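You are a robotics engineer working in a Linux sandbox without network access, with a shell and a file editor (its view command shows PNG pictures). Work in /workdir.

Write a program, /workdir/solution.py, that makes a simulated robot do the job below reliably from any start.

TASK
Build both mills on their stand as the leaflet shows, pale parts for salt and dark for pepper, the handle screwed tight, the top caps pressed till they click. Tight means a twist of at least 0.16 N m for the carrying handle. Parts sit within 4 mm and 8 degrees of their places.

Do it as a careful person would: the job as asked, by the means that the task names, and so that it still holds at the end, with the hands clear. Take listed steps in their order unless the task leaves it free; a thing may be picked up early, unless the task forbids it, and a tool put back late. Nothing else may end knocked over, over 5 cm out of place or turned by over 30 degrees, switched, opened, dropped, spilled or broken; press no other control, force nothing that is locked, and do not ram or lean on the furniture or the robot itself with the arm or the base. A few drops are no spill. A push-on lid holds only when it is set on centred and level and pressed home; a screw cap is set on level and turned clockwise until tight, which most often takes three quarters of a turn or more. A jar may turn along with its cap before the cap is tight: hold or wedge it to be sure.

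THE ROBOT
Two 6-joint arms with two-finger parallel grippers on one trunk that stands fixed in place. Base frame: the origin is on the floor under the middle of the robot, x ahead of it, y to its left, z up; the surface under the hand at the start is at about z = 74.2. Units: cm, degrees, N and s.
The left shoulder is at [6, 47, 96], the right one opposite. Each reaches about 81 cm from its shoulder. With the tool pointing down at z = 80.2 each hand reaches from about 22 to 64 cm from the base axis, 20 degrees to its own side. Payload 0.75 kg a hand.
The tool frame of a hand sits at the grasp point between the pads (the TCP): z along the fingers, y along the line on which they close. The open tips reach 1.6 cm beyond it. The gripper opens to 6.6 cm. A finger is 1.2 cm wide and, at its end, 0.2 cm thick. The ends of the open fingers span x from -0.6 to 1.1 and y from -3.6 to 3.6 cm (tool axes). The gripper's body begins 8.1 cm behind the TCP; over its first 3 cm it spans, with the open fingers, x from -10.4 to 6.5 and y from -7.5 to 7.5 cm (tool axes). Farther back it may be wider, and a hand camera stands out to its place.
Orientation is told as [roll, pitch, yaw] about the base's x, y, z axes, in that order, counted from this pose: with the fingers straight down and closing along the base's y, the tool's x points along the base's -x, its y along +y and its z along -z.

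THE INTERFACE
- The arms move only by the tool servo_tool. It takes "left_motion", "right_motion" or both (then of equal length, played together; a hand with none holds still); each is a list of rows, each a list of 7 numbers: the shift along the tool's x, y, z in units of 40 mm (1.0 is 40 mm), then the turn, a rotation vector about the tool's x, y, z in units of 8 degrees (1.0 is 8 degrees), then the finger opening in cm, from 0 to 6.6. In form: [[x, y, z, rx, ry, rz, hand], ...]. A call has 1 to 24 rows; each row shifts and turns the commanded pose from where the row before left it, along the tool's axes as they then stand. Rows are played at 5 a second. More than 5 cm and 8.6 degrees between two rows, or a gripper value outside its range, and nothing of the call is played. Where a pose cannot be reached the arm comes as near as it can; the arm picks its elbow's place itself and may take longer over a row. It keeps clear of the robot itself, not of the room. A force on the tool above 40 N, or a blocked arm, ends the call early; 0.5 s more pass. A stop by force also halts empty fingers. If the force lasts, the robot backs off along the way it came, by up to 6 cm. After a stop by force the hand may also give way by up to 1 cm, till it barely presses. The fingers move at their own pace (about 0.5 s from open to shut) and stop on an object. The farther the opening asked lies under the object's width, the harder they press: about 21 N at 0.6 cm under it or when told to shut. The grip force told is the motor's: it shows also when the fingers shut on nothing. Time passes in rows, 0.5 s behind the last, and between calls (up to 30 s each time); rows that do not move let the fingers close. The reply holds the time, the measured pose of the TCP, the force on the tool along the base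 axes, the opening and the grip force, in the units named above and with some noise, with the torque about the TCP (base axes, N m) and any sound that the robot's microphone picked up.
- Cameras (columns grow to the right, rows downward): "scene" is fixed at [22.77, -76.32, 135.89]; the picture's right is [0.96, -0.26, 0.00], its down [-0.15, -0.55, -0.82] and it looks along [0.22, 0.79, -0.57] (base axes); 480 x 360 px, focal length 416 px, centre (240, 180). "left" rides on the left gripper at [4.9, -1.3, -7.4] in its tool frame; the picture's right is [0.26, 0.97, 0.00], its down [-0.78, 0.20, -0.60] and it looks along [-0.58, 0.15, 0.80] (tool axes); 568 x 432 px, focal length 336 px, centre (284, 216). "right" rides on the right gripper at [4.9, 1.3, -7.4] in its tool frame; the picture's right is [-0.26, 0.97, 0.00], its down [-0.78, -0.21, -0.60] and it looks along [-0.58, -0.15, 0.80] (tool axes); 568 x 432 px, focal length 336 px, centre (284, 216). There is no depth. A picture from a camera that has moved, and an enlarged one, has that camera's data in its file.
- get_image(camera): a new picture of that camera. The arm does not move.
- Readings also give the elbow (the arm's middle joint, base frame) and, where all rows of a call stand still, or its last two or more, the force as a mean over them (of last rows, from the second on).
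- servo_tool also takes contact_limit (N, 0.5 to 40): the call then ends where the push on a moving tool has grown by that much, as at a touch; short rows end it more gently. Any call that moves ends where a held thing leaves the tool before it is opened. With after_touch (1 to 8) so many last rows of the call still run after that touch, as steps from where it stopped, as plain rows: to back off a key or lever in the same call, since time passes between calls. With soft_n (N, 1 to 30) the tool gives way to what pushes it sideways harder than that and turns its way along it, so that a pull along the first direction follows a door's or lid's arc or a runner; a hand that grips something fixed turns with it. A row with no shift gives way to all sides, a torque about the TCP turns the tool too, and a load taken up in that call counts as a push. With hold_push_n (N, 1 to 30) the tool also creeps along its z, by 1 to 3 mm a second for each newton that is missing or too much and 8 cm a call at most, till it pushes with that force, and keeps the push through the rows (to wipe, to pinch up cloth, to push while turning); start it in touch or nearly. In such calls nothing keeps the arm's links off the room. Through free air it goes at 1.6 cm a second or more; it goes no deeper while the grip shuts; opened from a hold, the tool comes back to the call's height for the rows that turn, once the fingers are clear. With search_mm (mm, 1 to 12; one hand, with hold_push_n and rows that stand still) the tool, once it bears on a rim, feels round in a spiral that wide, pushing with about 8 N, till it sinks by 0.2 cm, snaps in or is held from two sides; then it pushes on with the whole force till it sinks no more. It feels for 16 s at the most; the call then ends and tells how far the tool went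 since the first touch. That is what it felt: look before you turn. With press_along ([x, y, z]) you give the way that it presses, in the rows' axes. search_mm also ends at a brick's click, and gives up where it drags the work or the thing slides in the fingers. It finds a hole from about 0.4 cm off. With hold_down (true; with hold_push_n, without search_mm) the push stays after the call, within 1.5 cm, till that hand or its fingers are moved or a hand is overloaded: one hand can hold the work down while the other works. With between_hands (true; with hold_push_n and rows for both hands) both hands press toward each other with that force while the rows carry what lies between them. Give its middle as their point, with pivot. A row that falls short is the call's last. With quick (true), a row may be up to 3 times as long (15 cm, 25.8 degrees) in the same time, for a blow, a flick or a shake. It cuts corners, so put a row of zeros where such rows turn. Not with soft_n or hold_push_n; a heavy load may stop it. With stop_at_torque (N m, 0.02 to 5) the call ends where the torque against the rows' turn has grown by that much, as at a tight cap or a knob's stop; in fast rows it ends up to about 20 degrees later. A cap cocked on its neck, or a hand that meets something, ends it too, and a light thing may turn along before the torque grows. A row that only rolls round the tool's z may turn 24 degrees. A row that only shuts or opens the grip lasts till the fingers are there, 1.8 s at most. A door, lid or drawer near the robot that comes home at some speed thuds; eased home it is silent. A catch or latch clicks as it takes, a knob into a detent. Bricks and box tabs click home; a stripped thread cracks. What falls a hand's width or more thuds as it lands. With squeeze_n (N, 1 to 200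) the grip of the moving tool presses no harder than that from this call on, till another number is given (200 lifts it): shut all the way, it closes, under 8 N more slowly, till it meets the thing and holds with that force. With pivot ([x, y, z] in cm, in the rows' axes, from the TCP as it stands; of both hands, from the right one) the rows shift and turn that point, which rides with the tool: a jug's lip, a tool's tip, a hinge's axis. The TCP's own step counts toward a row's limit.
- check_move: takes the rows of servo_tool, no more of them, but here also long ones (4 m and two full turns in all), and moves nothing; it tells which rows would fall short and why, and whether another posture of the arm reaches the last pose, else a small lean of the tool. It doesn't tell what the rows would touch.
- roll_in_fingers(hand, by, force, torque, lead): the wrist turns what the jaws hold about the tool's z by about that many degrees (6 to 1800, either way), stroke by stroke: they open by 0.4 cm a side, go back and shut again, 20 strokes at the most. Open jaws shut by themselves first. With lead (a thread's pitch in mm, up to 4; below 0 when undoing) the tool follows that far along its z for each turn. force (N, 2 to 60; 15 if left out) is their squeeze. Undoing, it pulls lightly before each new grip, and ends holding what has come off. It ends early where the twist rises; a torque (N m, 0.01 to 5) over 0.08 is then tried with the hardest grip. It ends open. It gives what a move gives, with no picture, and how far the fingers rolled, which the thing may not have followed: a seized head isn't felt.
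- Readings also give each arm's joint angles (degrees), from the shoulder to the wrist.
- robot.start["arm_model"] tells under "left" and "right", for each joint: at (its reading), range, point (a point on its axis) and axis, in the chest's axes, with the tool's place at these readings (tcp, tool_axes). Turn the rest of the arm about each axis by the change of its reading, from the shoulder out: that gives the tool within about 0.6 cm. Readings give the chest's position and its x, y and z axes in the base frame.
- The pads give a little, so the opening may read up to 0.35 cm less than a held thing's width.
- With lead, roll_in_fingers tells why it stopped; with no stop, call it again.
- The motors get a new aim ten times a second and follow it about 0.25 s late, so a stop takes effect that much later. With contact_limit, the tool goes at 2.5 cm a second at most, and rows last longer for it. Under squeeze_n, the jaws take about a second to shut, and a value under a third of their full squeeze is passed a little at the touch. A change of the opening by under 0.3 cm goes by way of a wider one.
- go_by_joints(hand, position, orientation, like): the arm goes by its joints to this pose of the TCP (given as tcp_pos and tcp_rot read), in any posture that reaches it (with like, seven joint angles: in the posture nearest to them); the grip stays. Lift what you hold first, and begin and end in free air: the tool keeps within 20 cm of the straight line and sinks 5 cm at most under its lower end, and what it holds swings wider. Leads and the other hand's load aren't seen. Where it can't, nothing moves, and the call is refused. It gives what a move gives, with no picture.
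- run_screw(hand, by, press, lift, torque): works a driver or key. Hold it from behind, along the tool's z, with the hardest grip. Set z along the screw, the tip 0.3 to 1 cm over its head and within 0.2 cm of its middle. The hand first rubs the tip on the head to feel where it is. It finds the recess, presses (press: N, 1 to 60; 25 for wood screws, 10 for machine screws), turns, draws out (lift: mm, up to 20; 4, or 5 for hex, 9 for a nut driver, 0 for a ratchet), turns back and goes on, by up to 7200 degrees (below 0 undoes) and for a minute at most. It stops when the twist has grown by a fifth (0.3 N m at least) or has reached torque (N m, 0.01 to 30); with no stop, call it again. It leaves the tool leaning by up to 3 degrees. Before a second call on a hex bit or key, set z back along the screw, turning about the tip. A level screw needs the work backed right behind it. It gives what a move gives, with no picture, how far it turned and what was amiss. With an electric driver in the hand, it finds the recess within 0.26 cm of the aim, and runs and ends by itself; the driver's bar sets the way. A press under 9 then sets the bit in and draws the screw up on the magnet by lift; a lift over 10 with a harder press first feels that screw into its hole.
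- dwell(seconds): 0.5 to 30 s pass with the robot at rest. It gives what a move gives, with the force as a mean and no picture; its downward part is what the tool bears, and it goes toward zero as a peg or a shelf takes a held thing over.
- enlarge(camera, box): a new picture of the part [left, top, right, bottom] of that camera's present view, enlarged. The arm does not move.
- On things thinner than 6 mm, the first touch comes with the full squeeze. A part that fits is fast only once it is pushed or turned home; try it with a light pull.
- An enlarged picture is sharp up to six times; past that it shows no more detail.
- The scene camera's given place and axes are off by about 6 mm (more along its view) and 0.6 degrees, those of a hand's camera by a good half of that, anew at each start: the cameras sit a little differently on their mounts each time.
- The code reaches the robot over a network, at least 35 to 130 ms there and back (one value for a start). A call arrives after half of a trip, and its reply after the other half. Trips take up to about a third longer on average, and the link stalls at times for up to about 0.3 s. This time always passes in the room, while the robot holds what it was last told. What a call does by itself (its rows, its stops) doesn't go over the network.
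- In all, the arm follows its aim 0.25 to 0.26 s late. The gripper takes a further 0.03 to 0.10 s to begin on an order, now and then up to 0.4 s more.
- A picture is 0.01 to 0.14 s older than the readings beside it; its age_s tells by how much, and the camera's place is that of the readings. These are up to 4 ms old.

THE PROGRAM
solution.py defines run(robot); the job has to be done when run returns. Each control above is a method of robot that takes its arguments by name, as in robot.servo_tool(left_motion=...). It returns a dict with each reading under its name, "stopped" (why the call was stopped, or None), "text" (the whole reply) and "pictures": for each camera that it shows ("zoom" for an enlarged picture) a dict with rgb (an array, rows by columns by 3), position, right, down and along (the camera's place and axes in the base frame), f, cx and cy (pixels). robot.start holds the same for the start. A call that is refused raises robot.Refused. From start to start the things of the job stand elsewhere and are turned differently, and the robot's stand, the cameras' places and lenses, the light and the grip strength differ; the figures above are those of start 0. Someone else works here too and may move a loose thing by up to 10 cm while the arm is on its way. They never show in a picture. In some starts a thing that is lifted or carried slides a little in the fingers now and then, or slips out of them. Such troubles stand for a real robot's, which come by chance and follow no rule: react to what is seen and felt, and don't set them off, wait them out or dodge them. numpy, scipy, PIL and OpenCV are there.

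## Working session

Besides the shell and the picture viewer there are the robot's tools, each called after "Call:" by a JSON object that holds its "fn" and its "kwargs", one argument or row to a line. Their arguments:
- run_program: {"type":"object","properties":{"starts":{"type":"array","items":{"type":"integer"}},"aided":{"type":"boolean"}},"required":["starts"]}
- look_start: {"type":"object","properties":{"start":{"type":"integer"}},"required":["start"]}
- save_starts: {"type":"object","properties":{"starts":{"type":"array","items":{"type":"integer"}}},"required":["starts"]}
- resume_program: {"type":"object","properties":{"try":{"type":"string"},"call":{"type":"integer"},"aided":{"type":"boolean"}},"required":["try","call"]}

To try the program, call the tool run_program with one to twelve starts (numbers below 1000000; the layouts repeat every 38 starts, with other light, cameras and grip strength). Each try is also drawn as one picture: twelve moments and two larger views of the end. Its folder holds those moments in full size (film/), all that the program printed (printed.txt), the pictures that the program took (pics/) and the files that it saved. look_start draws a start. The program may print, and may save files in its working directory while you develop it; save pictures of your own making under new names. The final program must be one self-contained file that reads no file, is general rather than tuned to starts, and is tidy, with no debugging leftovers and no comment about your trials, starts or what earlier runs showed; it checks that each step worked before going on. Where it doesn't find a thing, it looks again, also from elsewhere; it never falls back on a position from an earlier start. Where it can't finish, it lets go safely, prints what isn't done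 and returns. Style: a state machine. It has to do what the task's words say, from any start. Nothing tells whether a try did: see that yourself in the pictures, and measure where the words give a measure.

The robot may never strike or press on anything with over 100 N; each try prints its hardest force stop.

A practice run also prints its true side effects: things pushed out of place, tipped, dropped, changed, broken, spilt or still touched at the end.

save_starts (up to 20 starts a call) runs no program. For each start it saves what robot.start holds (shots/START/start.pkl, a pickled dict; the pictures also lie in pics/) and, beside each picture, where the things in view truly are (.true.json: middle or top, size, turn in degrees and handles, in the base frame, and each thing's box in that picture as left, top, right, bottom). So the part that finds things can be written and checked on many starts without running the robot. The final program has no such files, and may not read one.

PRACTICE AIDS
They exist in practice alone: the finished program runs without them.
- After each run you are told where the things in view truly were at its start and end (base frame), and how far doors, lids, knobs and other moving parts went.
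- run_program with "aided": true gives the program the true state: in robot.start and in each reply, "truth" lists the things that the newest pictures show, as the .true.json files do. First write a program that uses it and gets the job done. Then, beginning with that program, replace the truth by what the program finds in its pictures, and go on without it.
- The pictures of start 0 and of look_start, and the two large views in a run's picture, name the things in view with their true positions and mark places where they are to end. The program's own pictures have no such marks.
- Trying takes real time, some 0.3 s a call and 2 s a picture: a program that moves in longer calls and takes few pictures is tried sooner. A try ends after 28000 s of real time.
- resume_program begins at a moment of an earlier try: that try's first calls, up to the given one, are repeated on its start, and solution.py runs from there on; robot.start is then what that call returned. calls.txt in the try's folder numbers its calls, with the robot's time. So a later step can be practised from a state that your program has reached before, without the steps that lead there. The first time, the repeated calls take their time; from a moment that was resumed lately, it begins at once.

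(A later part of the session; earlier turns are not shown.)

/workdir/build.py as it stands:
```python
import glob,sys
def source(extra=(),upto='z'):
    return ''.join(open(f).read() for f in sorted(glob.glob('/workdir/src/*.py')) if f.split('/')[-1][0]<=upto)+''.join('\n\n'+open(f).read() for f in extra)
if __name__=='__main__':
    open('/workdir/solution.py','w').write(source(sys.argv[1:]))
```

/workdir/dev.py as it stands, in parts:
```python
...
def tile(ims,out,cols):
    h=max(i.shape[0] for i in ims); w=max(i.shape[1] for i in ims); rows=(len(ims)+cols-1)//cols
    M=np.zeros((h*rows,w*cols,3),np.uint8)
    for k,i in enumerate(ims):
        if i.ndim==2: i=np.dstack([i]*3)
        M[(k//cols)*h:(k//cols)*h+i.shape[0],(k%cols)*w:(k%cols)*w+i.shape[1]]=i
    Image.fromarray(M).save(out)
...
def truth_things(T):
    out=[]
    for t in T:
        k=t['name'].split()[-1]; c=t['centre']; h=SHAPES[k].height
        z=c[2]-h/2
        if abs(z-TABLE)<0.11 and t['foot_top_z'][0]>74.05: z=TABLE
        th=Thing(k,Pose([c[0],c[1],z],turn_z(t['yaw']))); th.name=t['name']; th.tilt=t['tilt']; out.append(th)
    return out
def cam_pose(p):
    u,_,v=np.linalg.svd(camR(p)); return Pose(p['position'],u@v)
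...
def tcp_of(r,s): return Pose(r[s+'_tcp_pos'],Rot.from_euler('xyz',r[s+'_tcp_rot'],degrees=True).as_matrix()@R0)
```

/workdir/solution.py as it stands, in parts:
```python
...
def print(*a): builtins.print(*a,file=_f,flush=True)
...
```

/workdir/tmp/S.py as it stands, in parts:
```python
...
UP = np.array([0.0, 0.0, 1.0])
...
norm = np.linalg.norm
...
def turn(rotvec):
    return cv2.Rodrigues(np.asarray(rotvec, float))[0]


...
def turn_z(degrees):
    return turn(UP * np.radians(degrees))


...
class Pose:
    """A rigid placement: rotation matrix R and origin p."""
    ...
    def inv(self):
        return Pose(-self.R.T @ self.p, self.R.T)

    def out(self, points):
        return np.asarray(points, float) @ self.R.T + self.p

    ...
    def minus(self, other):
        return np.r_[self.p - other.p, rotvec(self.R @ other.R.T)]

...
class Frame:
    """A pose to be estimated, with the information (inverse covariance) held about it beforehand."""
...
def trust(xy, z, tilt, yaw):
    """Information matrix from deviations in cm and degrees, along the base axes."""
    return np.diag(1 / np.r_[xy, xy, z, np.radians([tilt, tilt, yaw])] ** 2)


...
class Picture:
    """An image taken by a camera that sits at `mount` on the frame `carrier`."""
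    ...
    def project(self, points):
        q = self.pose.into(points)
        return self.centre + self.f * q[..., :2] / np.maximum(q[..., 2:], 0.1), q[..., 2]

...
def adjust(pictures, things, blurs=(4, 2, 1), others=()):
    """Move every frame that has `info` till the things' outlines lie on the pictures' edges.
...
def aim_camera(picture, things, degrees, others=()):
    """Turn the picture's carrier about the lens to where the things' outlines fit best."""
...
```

View /workdir/tmp/m.png

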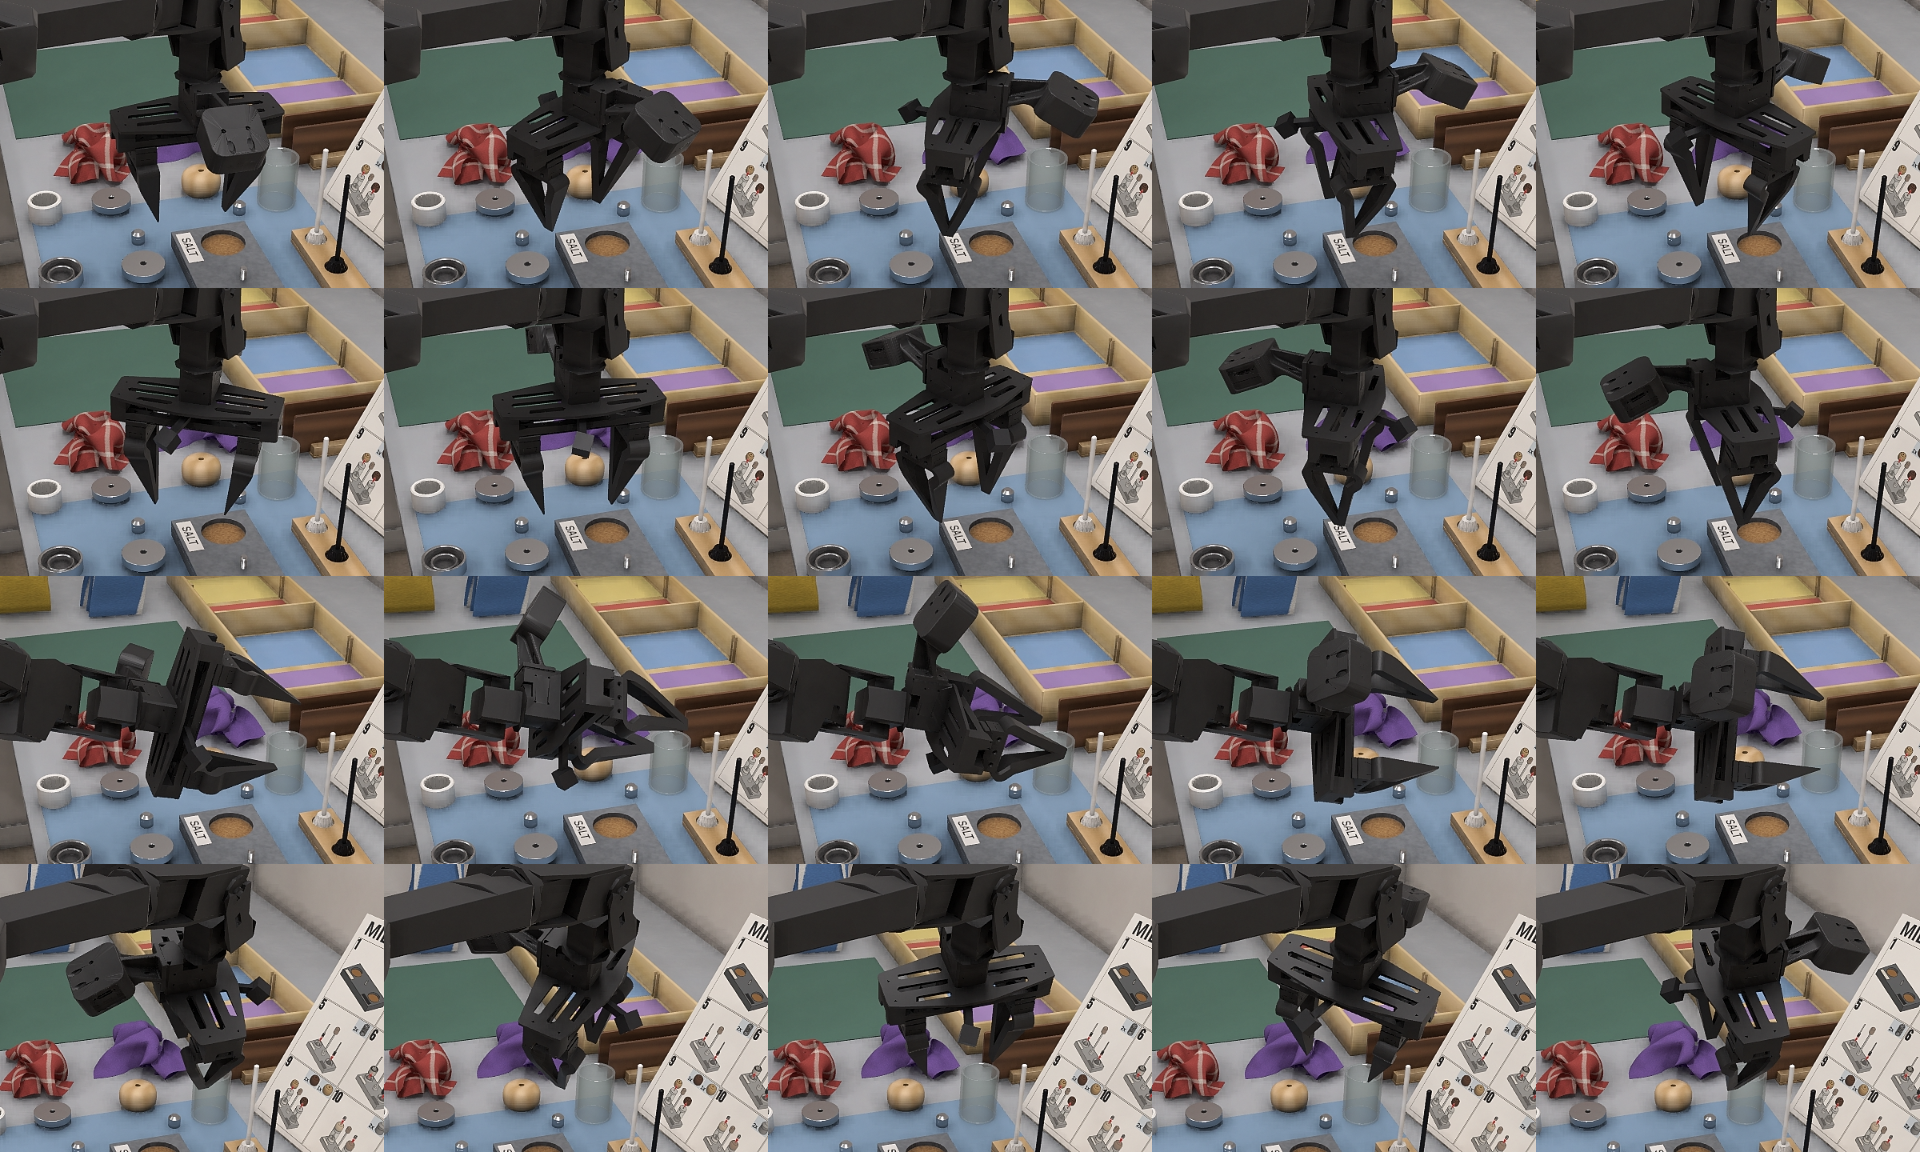

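View /workdir/tmp/m2.png

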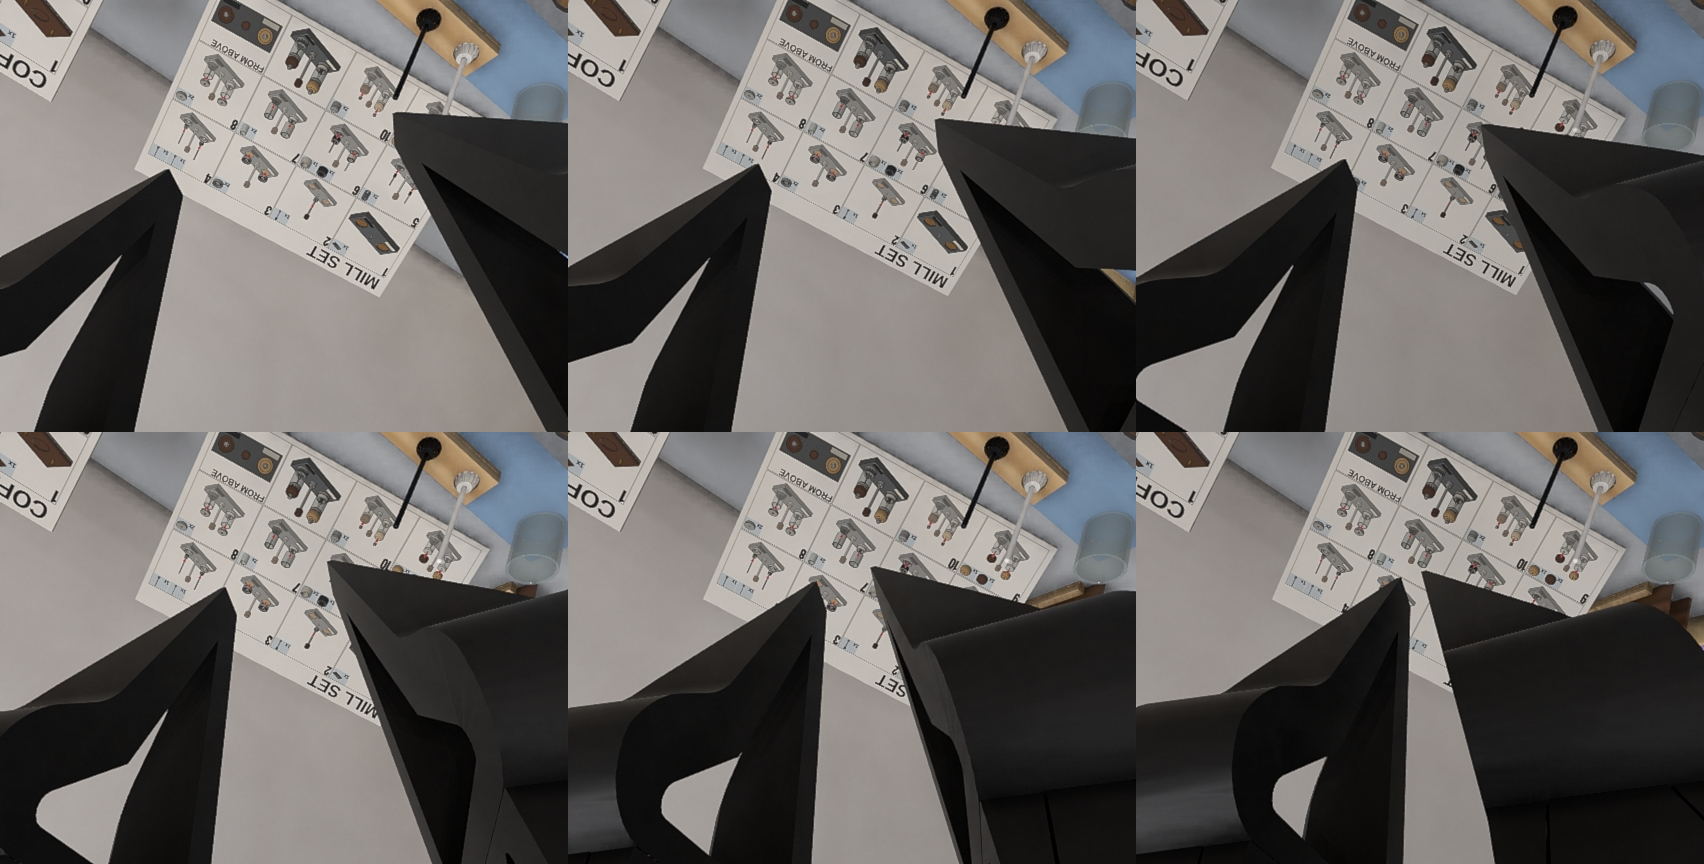

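```bash
cd /workdir; cat > src/d_kin.py <<'E'


# --------------------------------------------------------------------------------------
# The arm's kinematics
# --------------------------------------------------------------------------------------

DOWNWARD = np.diag([-1.0, 1.0, -1.0])


def turn_y(angle):
    c, s = np.cos(angle), np.sin(angle)
    return np.array([[c, 0, s], [0, 1, 0], [-s, 0, c]])


def leaning(heading, lean):
    """Tool axes with the jaws level and the fingers pointing `lean` degrees up from down, towards `heading`."""
    return turn_z(heading) @ turn_y(-np.radians(lean)) @ DOWNWARD


def wrapped(angle):
    return (angle + np.pi) % (2 * np.pi) - np.pi


class Kinematics:
    """Waist, shoulder, elbow and a ball wrist; angles in radians, signed alike for both arms."""

    def __init__(self, model, chest):
        points, self.sign = np.array(model["point"]), np.sign(model["axis"][0][2])
        self.shoulder = points[1] + chest
        self.upper, self.fore = norm(points[3] - points[1]), norm(points[5] - points[3])
        self.hand = norm(model["tcp"] - points[5])
        self.crank = np.arccos((points[3] - points[1])[2] / self.upper) - np.radians(model["at"][1])
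        self.low, self.high = np.sort([self.angles(r) for r in np.array(model["range"]).T], axis=0)

    def angles(self, reading):
        return np.radians(np.delete(reading, 2)) * [self.sign, 1, 1, self.sign, 1, self.sign]

    def chain(self, q):
        """The tool's pose, and a point and the axis of each joint."""
        waist = turn(UP * q[0])
        elbow = self.shoulder + self.upper * waist @ turn_y(q[1] + self.crank)[:, 2]
        fore = waist @ turn_y(q[1] + q[2]) @ turn(UP * q[3])
        wrist = elbow + self.fore * fore[:, 2]
        R = fore @ turn_y(q[4]) @ turn(UP * q[5])
        points = np.array([self.shoulder, self.shoulder, elbow, wrist, wrist, wrist])
        axes = np.array([UP, waist[:, 1], waist[:, 1], fore[:, 2], fore[:, 1], R[:, 2]])
        return Pose(wrist + self.hand * R[:, 2], R), points, axes

    def pose(self, q):
        return self.chain(q)[0]

    def jacobian(self, q):
        tool, points, axes = self.chain(q)
        return np.c_[np.cross(axes, tool.p - points), axes].T

    def slack(self, pose):
        """How much farther the wrist could reach, in cm."""
        return self.upper + self.fore - norm(pose.p - self.hand * pose.axis - self.shoulder)

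    def solve(self, pose, near=None):
        """The joint angles for a pose, with the forearm rolled as in `near`; None if out of reach."""
        to_wrist = pose.p - self.hand * pose.axis - self.shoulder
        far = norm(to_wrist)
        if not 12 < far < self.upper + self.fore:
            return None
        bend = np.arccos((far ** 2 - self.upper ** 2 - self.fore ** 2) / (2 * self.upper * self.fore))
        rise = np.arccos(to_wrist[2] / far) - np.arcsin(self.fore * np.sin(bend) / far)
        q = np.array([np.arctan2(to_wrist[1], to_wrist[0]), rise - self.crank, bend + self.crank, 0, 0, 0])
        W = (turn(UP * q[0]) @ turn_y(q[1] + q[2])).T @ pose.R
        q[3], q[4] = np.arctan2(W[1, 2], W[0, 2]), np.arccos(np.clip(W[2, 2], -1, 1))
        if abs(wrapped(q[3] - (0 if near is None else near[3]))) > np.pi / 2:
            q[3], q[4] = wrapped(q[3] + np.pi), -q[4]
        rest = (turn(UP * q[3]) @ turn_y(q[4])).T @ W
        q[5] = np.arctan2(rest[1, 0], rest[0, 0])
        return q if (q > self.low).all() and (q < self.high).all() else None
E
cat > t5.py <<'E'
from dev import *
LOG,FI,FR=pickle.load(open('runs/008_start0/log.pkl','rb'))
st=pickle.load(open('shots/0/start.pkl','rb'))
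K=Kinematics(st['arm_model']['right'],np.array(st['chest position']))
print(K.upper,K.fore,K.hand,np.degrees(K.crank),K.shoulder)
for r,_ in LOG[:20:4]:
    q=K.angles(r['right_joint angles']); T=tcp_of(r,'right'); print(K.pose(q).minus(T),np.degrees(K.solve(T,q)-q))
prev=None;D=[]
for p,R,r in FR:
    qr=K.angles(r['right_joint angles']); T=tcp_of(r,'right'); qc=K.solve(Pose(p,R),qr); q=K.solve(T,qr)
    if prev is not None: D.append((np.degrees(qc-prev[1]),np.degrees(q-prev[1]),np.degrees(qc-q),np.degrees(qc-prev[0])))
    prev=(qc,q)
D=np.array(D)
W=330;im=np.full((2*W,3*W,3),255,np.uint8)
for j in range(6):
    o=np.array([(j%3+.5)*W,(j//3+.5)*W]); 
    for k in np.arange(-3,3.1,1): cv2.line(im,(int(o[0]+k*50),int(o[1]-150)),(int(o[0]+k*50),int(o[1]+150)),(220,220,220) if k else (0,0,0))
    for k in np.arange(-1,1.1,.25): cv2.line(im,(int(o[0]-150),int(o[1]+k*150)),(int(o[0]+150),int(o[1]+k*150)),(220,220,220) if k else (0,0,0))
    for i,d in enumerate(D):
        cv2.circle(im,(int(o[0]+np.clip(d[0,j],-3.1,3.1)*50),int(o[1]-d[2,j]*150)),2,[(255,0,0),(0,160,0),(0,0,255)][(i+1)//36] if abs(d[3]).max()>1e-3 else (0,0,0),-1)
Image.fromarray(im).save('tmp/m2.png')
# carving
T=truth_things(json.load(open('shots/0/pics/000_scene.true.json'))['things'])
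fr=Frame(cam_pose(st['pictures']['scene']),trust(.8,.8,.6,.6)); fr.expected=fr.pose
pic=Picture(st['pictures']['scene'],fr); aim_camera(pic,T,2); adjust([pic],T,(3,2,1)); print(fr.pose.minus(fr.expected))
g=0.2; xs,ys,zs=np.arange(-12,8,g),np.arange(-9,9,g),np.arange(-22,3,g)
V=np.stack(np.meshgrid(xs,ys,zs,indexing='ij'),-1).reshape(-1,3); cnt=np.zeros(len(V),int)
dq=np.radians([-0.82,0.06,-0.07,2.38,0.05,-2.86])
for r,z in LOG:
    q=K.angles(r['right_joint angles']); tool=K.pose(q+dq)@K.pose(q).inv()@tcp_of(r,'right')
    p=Picture(z,fr); m=cv2.dilate(((p.rgb.max(2)<95)&(np.ptp(p.rgb,axis=2)<16)).astype(np.uint8),np.ones((3,3),np.uint8))
    m=cv2.morphologyEx(m,cv2.MORPH_CLOSE,np.ones((5,5),np.uint8))
    uv,_=p.project(tool.out(V)); ij=np.round(uv).astype(int); ok=(ij>=0).all(1)&(ij<p.size).all(1)
    cnt[ok]+=m[ij[ok,1],ij[ok,0]]==0
occ=(cnt<=1).reshape(len(xs),len(ys),len(zs)); np.save('tmp/occ.npy',occ)
def show(a,hx,vx):
    im=cv2.resize((255-np.clip(a*4+60*(a>0),0,230)).astype(np.uint8).T,None,fx=6,fy=6,interpolation=0); im=np.dstack([im]*3).copy()
    for k in range(-22,12):
        c=(255,0,0) if k%5==0 else (150,200,255)
        x=int((k-hx[0])/g*6+3); y=int((k-vx[0])/g*6+3)
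        for j in range(-22,12): cv2.circle(im,(x,int((j-vx[0])/g*6+3)),1+(k%5==0 or j%5==0)+(k==0 or j==0),(255,0,0) if k%5==0 or j%5==0 else (0,120,255),-1)
    return im
tile([show(occ.sum(1),xs,zs),show(occ.sum(0),ys,zs),show(occ[:,:,zs>-12].sum(2),xs,ys)],'tmp/m.png',3)
E
python3 t5.py
```

```text
30.58209606943252 30.004572984796834 19.9716223677497 11.230052487487889 [  5.99 -47.    96.  ]
[-0.04  0.05 -0.03  0.    0.    0.  ] [-0.06 -0.03 -0.01 -0.04  0.04 -0.03]
[-0.02 -0.03 -0.04 -0.    0.    0.  ] [-0.02 -0.   -0.08  0.07 -0.01 -0.02]
[ 0.    0.01 -0.03 -0.   -0.    0.  ] [-0.03 -0.05  0.03  0.07 -0.01 -0.  ]
[ 0.02  0.   -0.01 -0.    0.    0.  ] [ 0.02 -0.    0.01  0.02  0.05  0.06]
[ 0.05 -0.01  0.06  0.   -0.   -0.  ] [ 0.02  0.01  0.08  0.05  0.01 -0.01]
[ 0.1  -0.45 -0.88  0.01  0.    0.  ]
```

View /workdir/tmp/m.png

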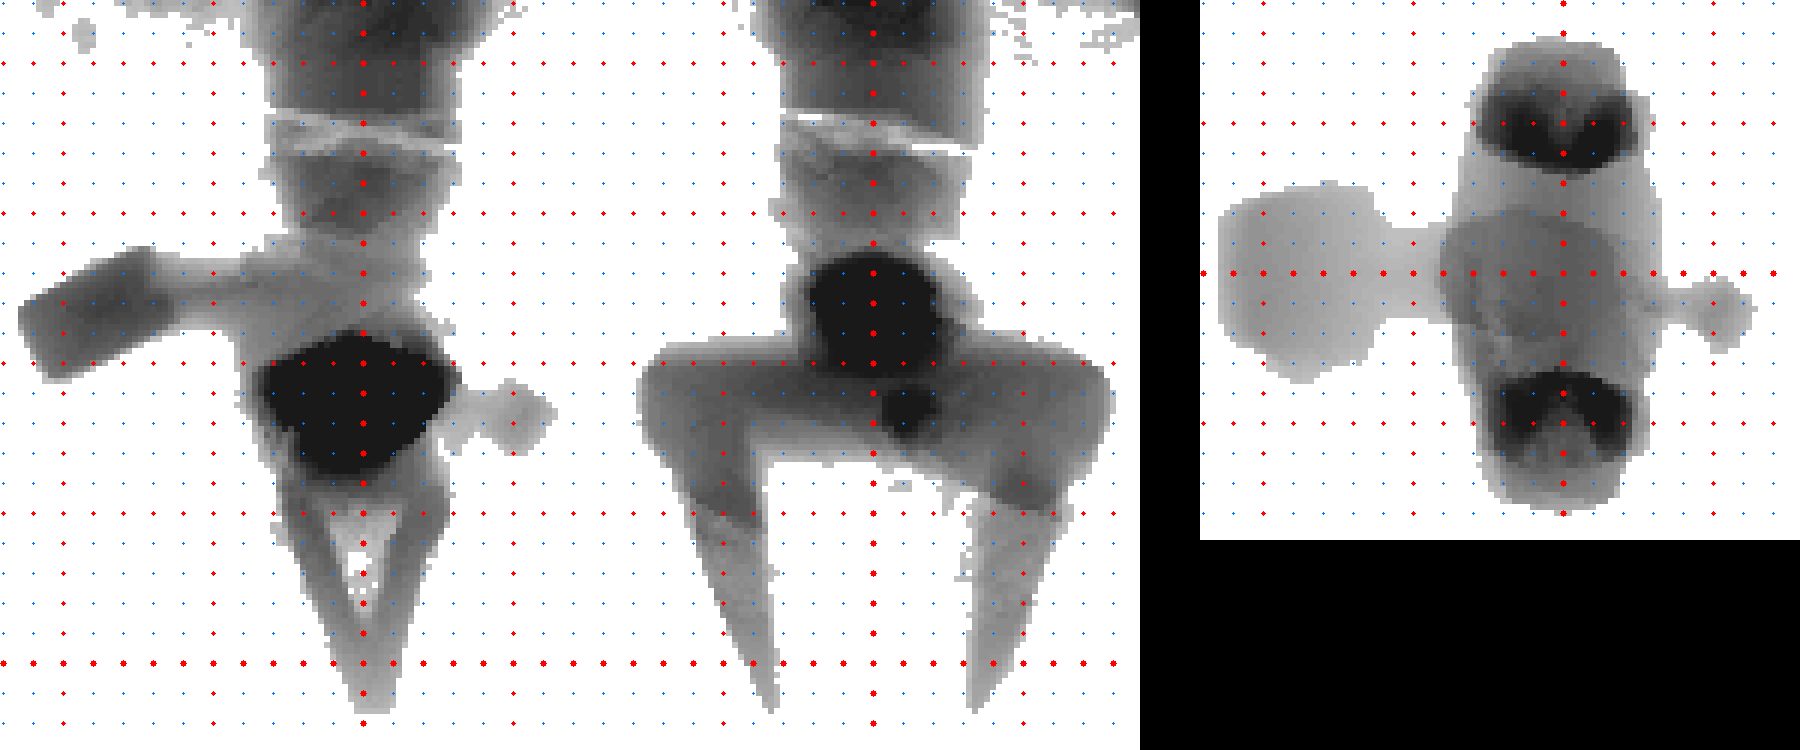

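View /workdir/tmp/m2.png

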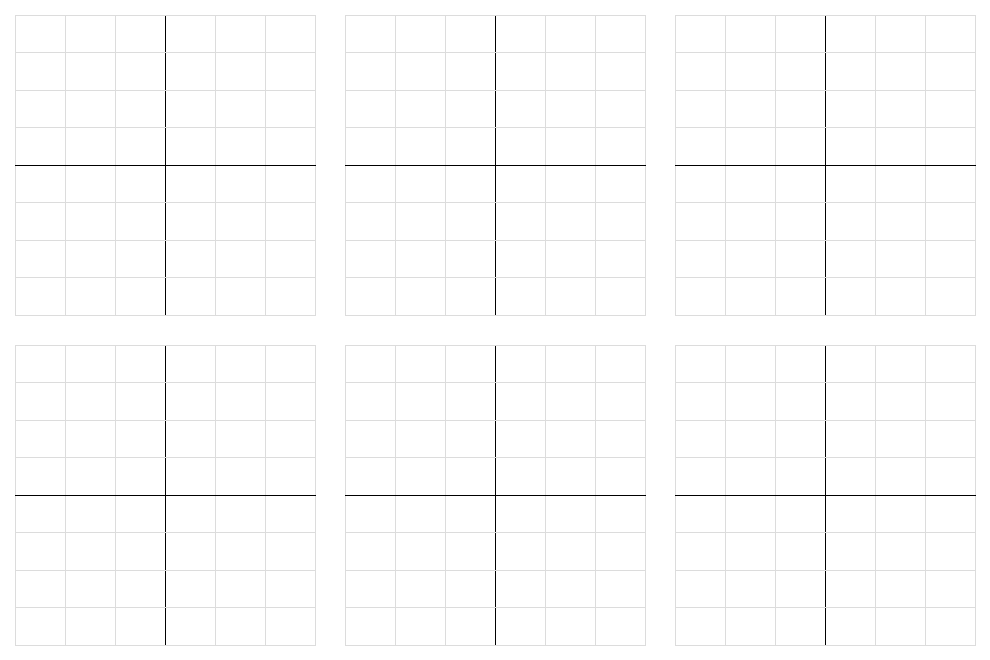

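```bash
cd /workdir; sed -n '9,30p;46,56p' runs/008_start0/out.txt | cut -c1-200
```

```text
right t 22.7 cmd [ 42. -12.  92.] err [ 0.02 -0.07  0.09] rot [-0.2 -0.1 -0.3] F [-1.4, -1.9, 0.1] w 6.58 None
right t 25.3 cmd [ 42. -12.  92.] err [ 0.03 -0.06  0.09] rot [-0.1 -0.  -0.3] F [-5.5, -6.4, -1.2] w 6.58 None
right t 27.8 cmd [ 42. -12.  92.] err [ 0.04 -0.04  0.1 ] rot [-0.2  0.  -0.4] F [-6.0, -5.8, -0.9] w 6.58 None
right t 33.0 cmd [ 42. -12.  94.] err [ 0.06 -0.04 -0.72] rot [-0.7  0.3  0.4] F [4.3, 4.1, 0.5] w 6.58 None
right t 36.1 cmd [ 48. -12.  98.] err [-0.03 -0.07  0.34] rot [ 0.1 -0.  -0. ] F [-3.5, -6.0, 2.6] w 6.58 None
right t 39.0 cmd [ 48. -12.  98.] err [ 0.01 -0.05  0.26] rot [ 0.2 -0.2 -0.1] F [-4.9, -6.5, 1.5] w 6.58 None
right t 42.0 cmd [ 48. -12.  98.] err [ 0.02 -0.03  0.21] rot [-0.2 -0.1 -0.1] F [-2.9, -4.5, 1.6] w 6.58 None
right t 44.9 cmd [ 48. -12.  98.] err [0.03 0.   0.23] rot [-0.2 -0.2  0. ] F [-1.9, -3.4, 2.1] w 6.58 None
right t 47.7 cmd [ 48. -12.  98.] err [ 0.04 -0.02  0.22] rot [-0.3 -0.2 -0.1] F [-3.9, -5.7, 2.2] w 6.58 None
right t 49.8 cmd [ 48. -12.  98.] err [ 0.01 -0.06  0.05] rot [-37.1   0.4   9.7] F [-5.6, -8.8, 0.6] w 6.58 None
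right t 53.8 cmd [ 48. -12.  98.] err [0.03 0.03 0.2 ] rot [-36.3   0.5   9.4] F [-2.7, -4.1, 1.2] w 6.58 None
right t 56.6 cmd [ 48. -12.  98.] err [-0.12  0.02  0.24] rot [-36.5   0.3   9.3] F [-13.5, -8.5, -3.9] w 6.58 None
right t 59.5 cmd [ 48. -12.  98.] err [-0.04  0.02  0.28] rot [-36.7   0.8   9.4] F [-6.3, -4.8, -0.9] w 6.58 None
right t 62.4 cmd [ 48. -12.  98.] err [0.02 0.01 0.25] rot [-36.8   0.2   9.9] F [-3.6, -3.8, -0.9] w 6.58 None
right t 65.4 cmd [ 48. -12.  98.] err [-0.01  0.02  0.23] rot [-36.7   0.3   9.8] F [-6.4, -5.1, -0.8] w 6.58 None
right t 68.5 cmd [ 48. -12.  98.] err [0.06 0.09 0.29] rot [-36.6   0.2   9.9] F [-4.6, -2.8, -0.6] w 6.58 None
right t 71.3 cmd [ 48. -12.  98.] err [0.05 0.07 0.28] rot [-36.6   0.2   9.9] F [-4.9, -4.3, -1.2] w 6.58 None
right t 75.3 cmd [ 48. -12.  98.] err [0.11 0.07 0.24] rot [-36.5   0.7   9.1] F [1.0, 0.7, 2.0] w 6.58 None
right t 77.5 cmd [ 44. -22. 108.] err [1.4  7.66 3.22] rot [-37.4   1.4  10.4] F [-1.7, -5.9, -8.1] w 6.58 None
right t 78.8 cmd [ 44. -22. 108.] err [1.4  7.64 3.42] rot [-37.4   1.2  10.1] F [-2.4, -5.3, -6.4] w 6.58 None
right t 81.7 cmd [ 44. -22. 108.] err [1.4  7.65 3.53] rot [-37.3   1.1  10.1] F [-0.8, -3.1, -4.8] w 5.21 None
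right t 84.5 cmd [ 44. -22. 108.] err [1.39 7.64 3.61] rot [-37.2   1.   10. ] F [1.4, 0.0, -2.4] w 3.99 None
right t 123.1 cmd [ 48. -12. 100.] err [1.99 5.08 3.84] rot [-33.8  -7.1   8.5] F [-10.0, -13.2, -4.2] w 6.59 None
right t 124.1 cmd [ 48. -12.  95.] err [2.68 2.71 2.87] rot [-35.2  -5.9   9.2] F [16.4, 18.7, 3.1] w 6.59 None
right t 125.1 cmd [ 48.15 -12.16  95.77] err [2.52 2.81 2.78] rot [-35.   -6.    9.1] F [-4.9, -5.9, -6.7] w 6.59 None
right t 125.9 cmd [ 48.15 -12.16  95.77] err [2.53 2.81 2.83] rot [-35.   -5.9   9. ] F [-5.3, -6.9, -7.0] w 6.59 None
right t 126.8 cmd [ 48.13 -12.64  95.43] err [2.68 3.   3.1 ] rot [-35.   -5.9   9. ] F [16.0, 19.9, 4.1] w 6.59 None
right t 127.8 cmd [ 49.56 -10.86  94.16] err [2.29 1.9  4.24] rot [-34.   -6.9   8.7] F [-16.0, -17.7, -4.9] w 6.59 None
right t 128.7 cmd [ 46.48 -12.75  95.05] err [2.88 2.34 3.16] rot [-34.8  -5.8   9. ] F [14.5, 16.7, 3.7] w 6.59 None
right t 129.7 cmd [ 45.21 -12.26  93.5 ] err [3.02 1.14 3.18] rot [-34.9  -5.8   9. ] F [13.2, 15.5, 2.2] w 6.59 None
right t 130.6 cmd [ 47.12 -12.65  94.62] err [2.6  2.15 4.85] rot [-33.8  -7.2   8.7] F [-13.2, -14.2, -5.2] w 6.59 None
right t 131.4 cmd [ 47.12 -12.65  94.62] err [2.63 2.16 4.93] rot [-33.7  -7.2   8.7] F [-13.8, -15.1, -5.9] w 6.59 None
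right t 132.3 cmd [ 48.49 -10.75  94.85] err [2.57 1.9  3.91] rot [-33.8  -7.1   8.4] F [-14.9, -18.1, -6.4] w 6.59 None
```

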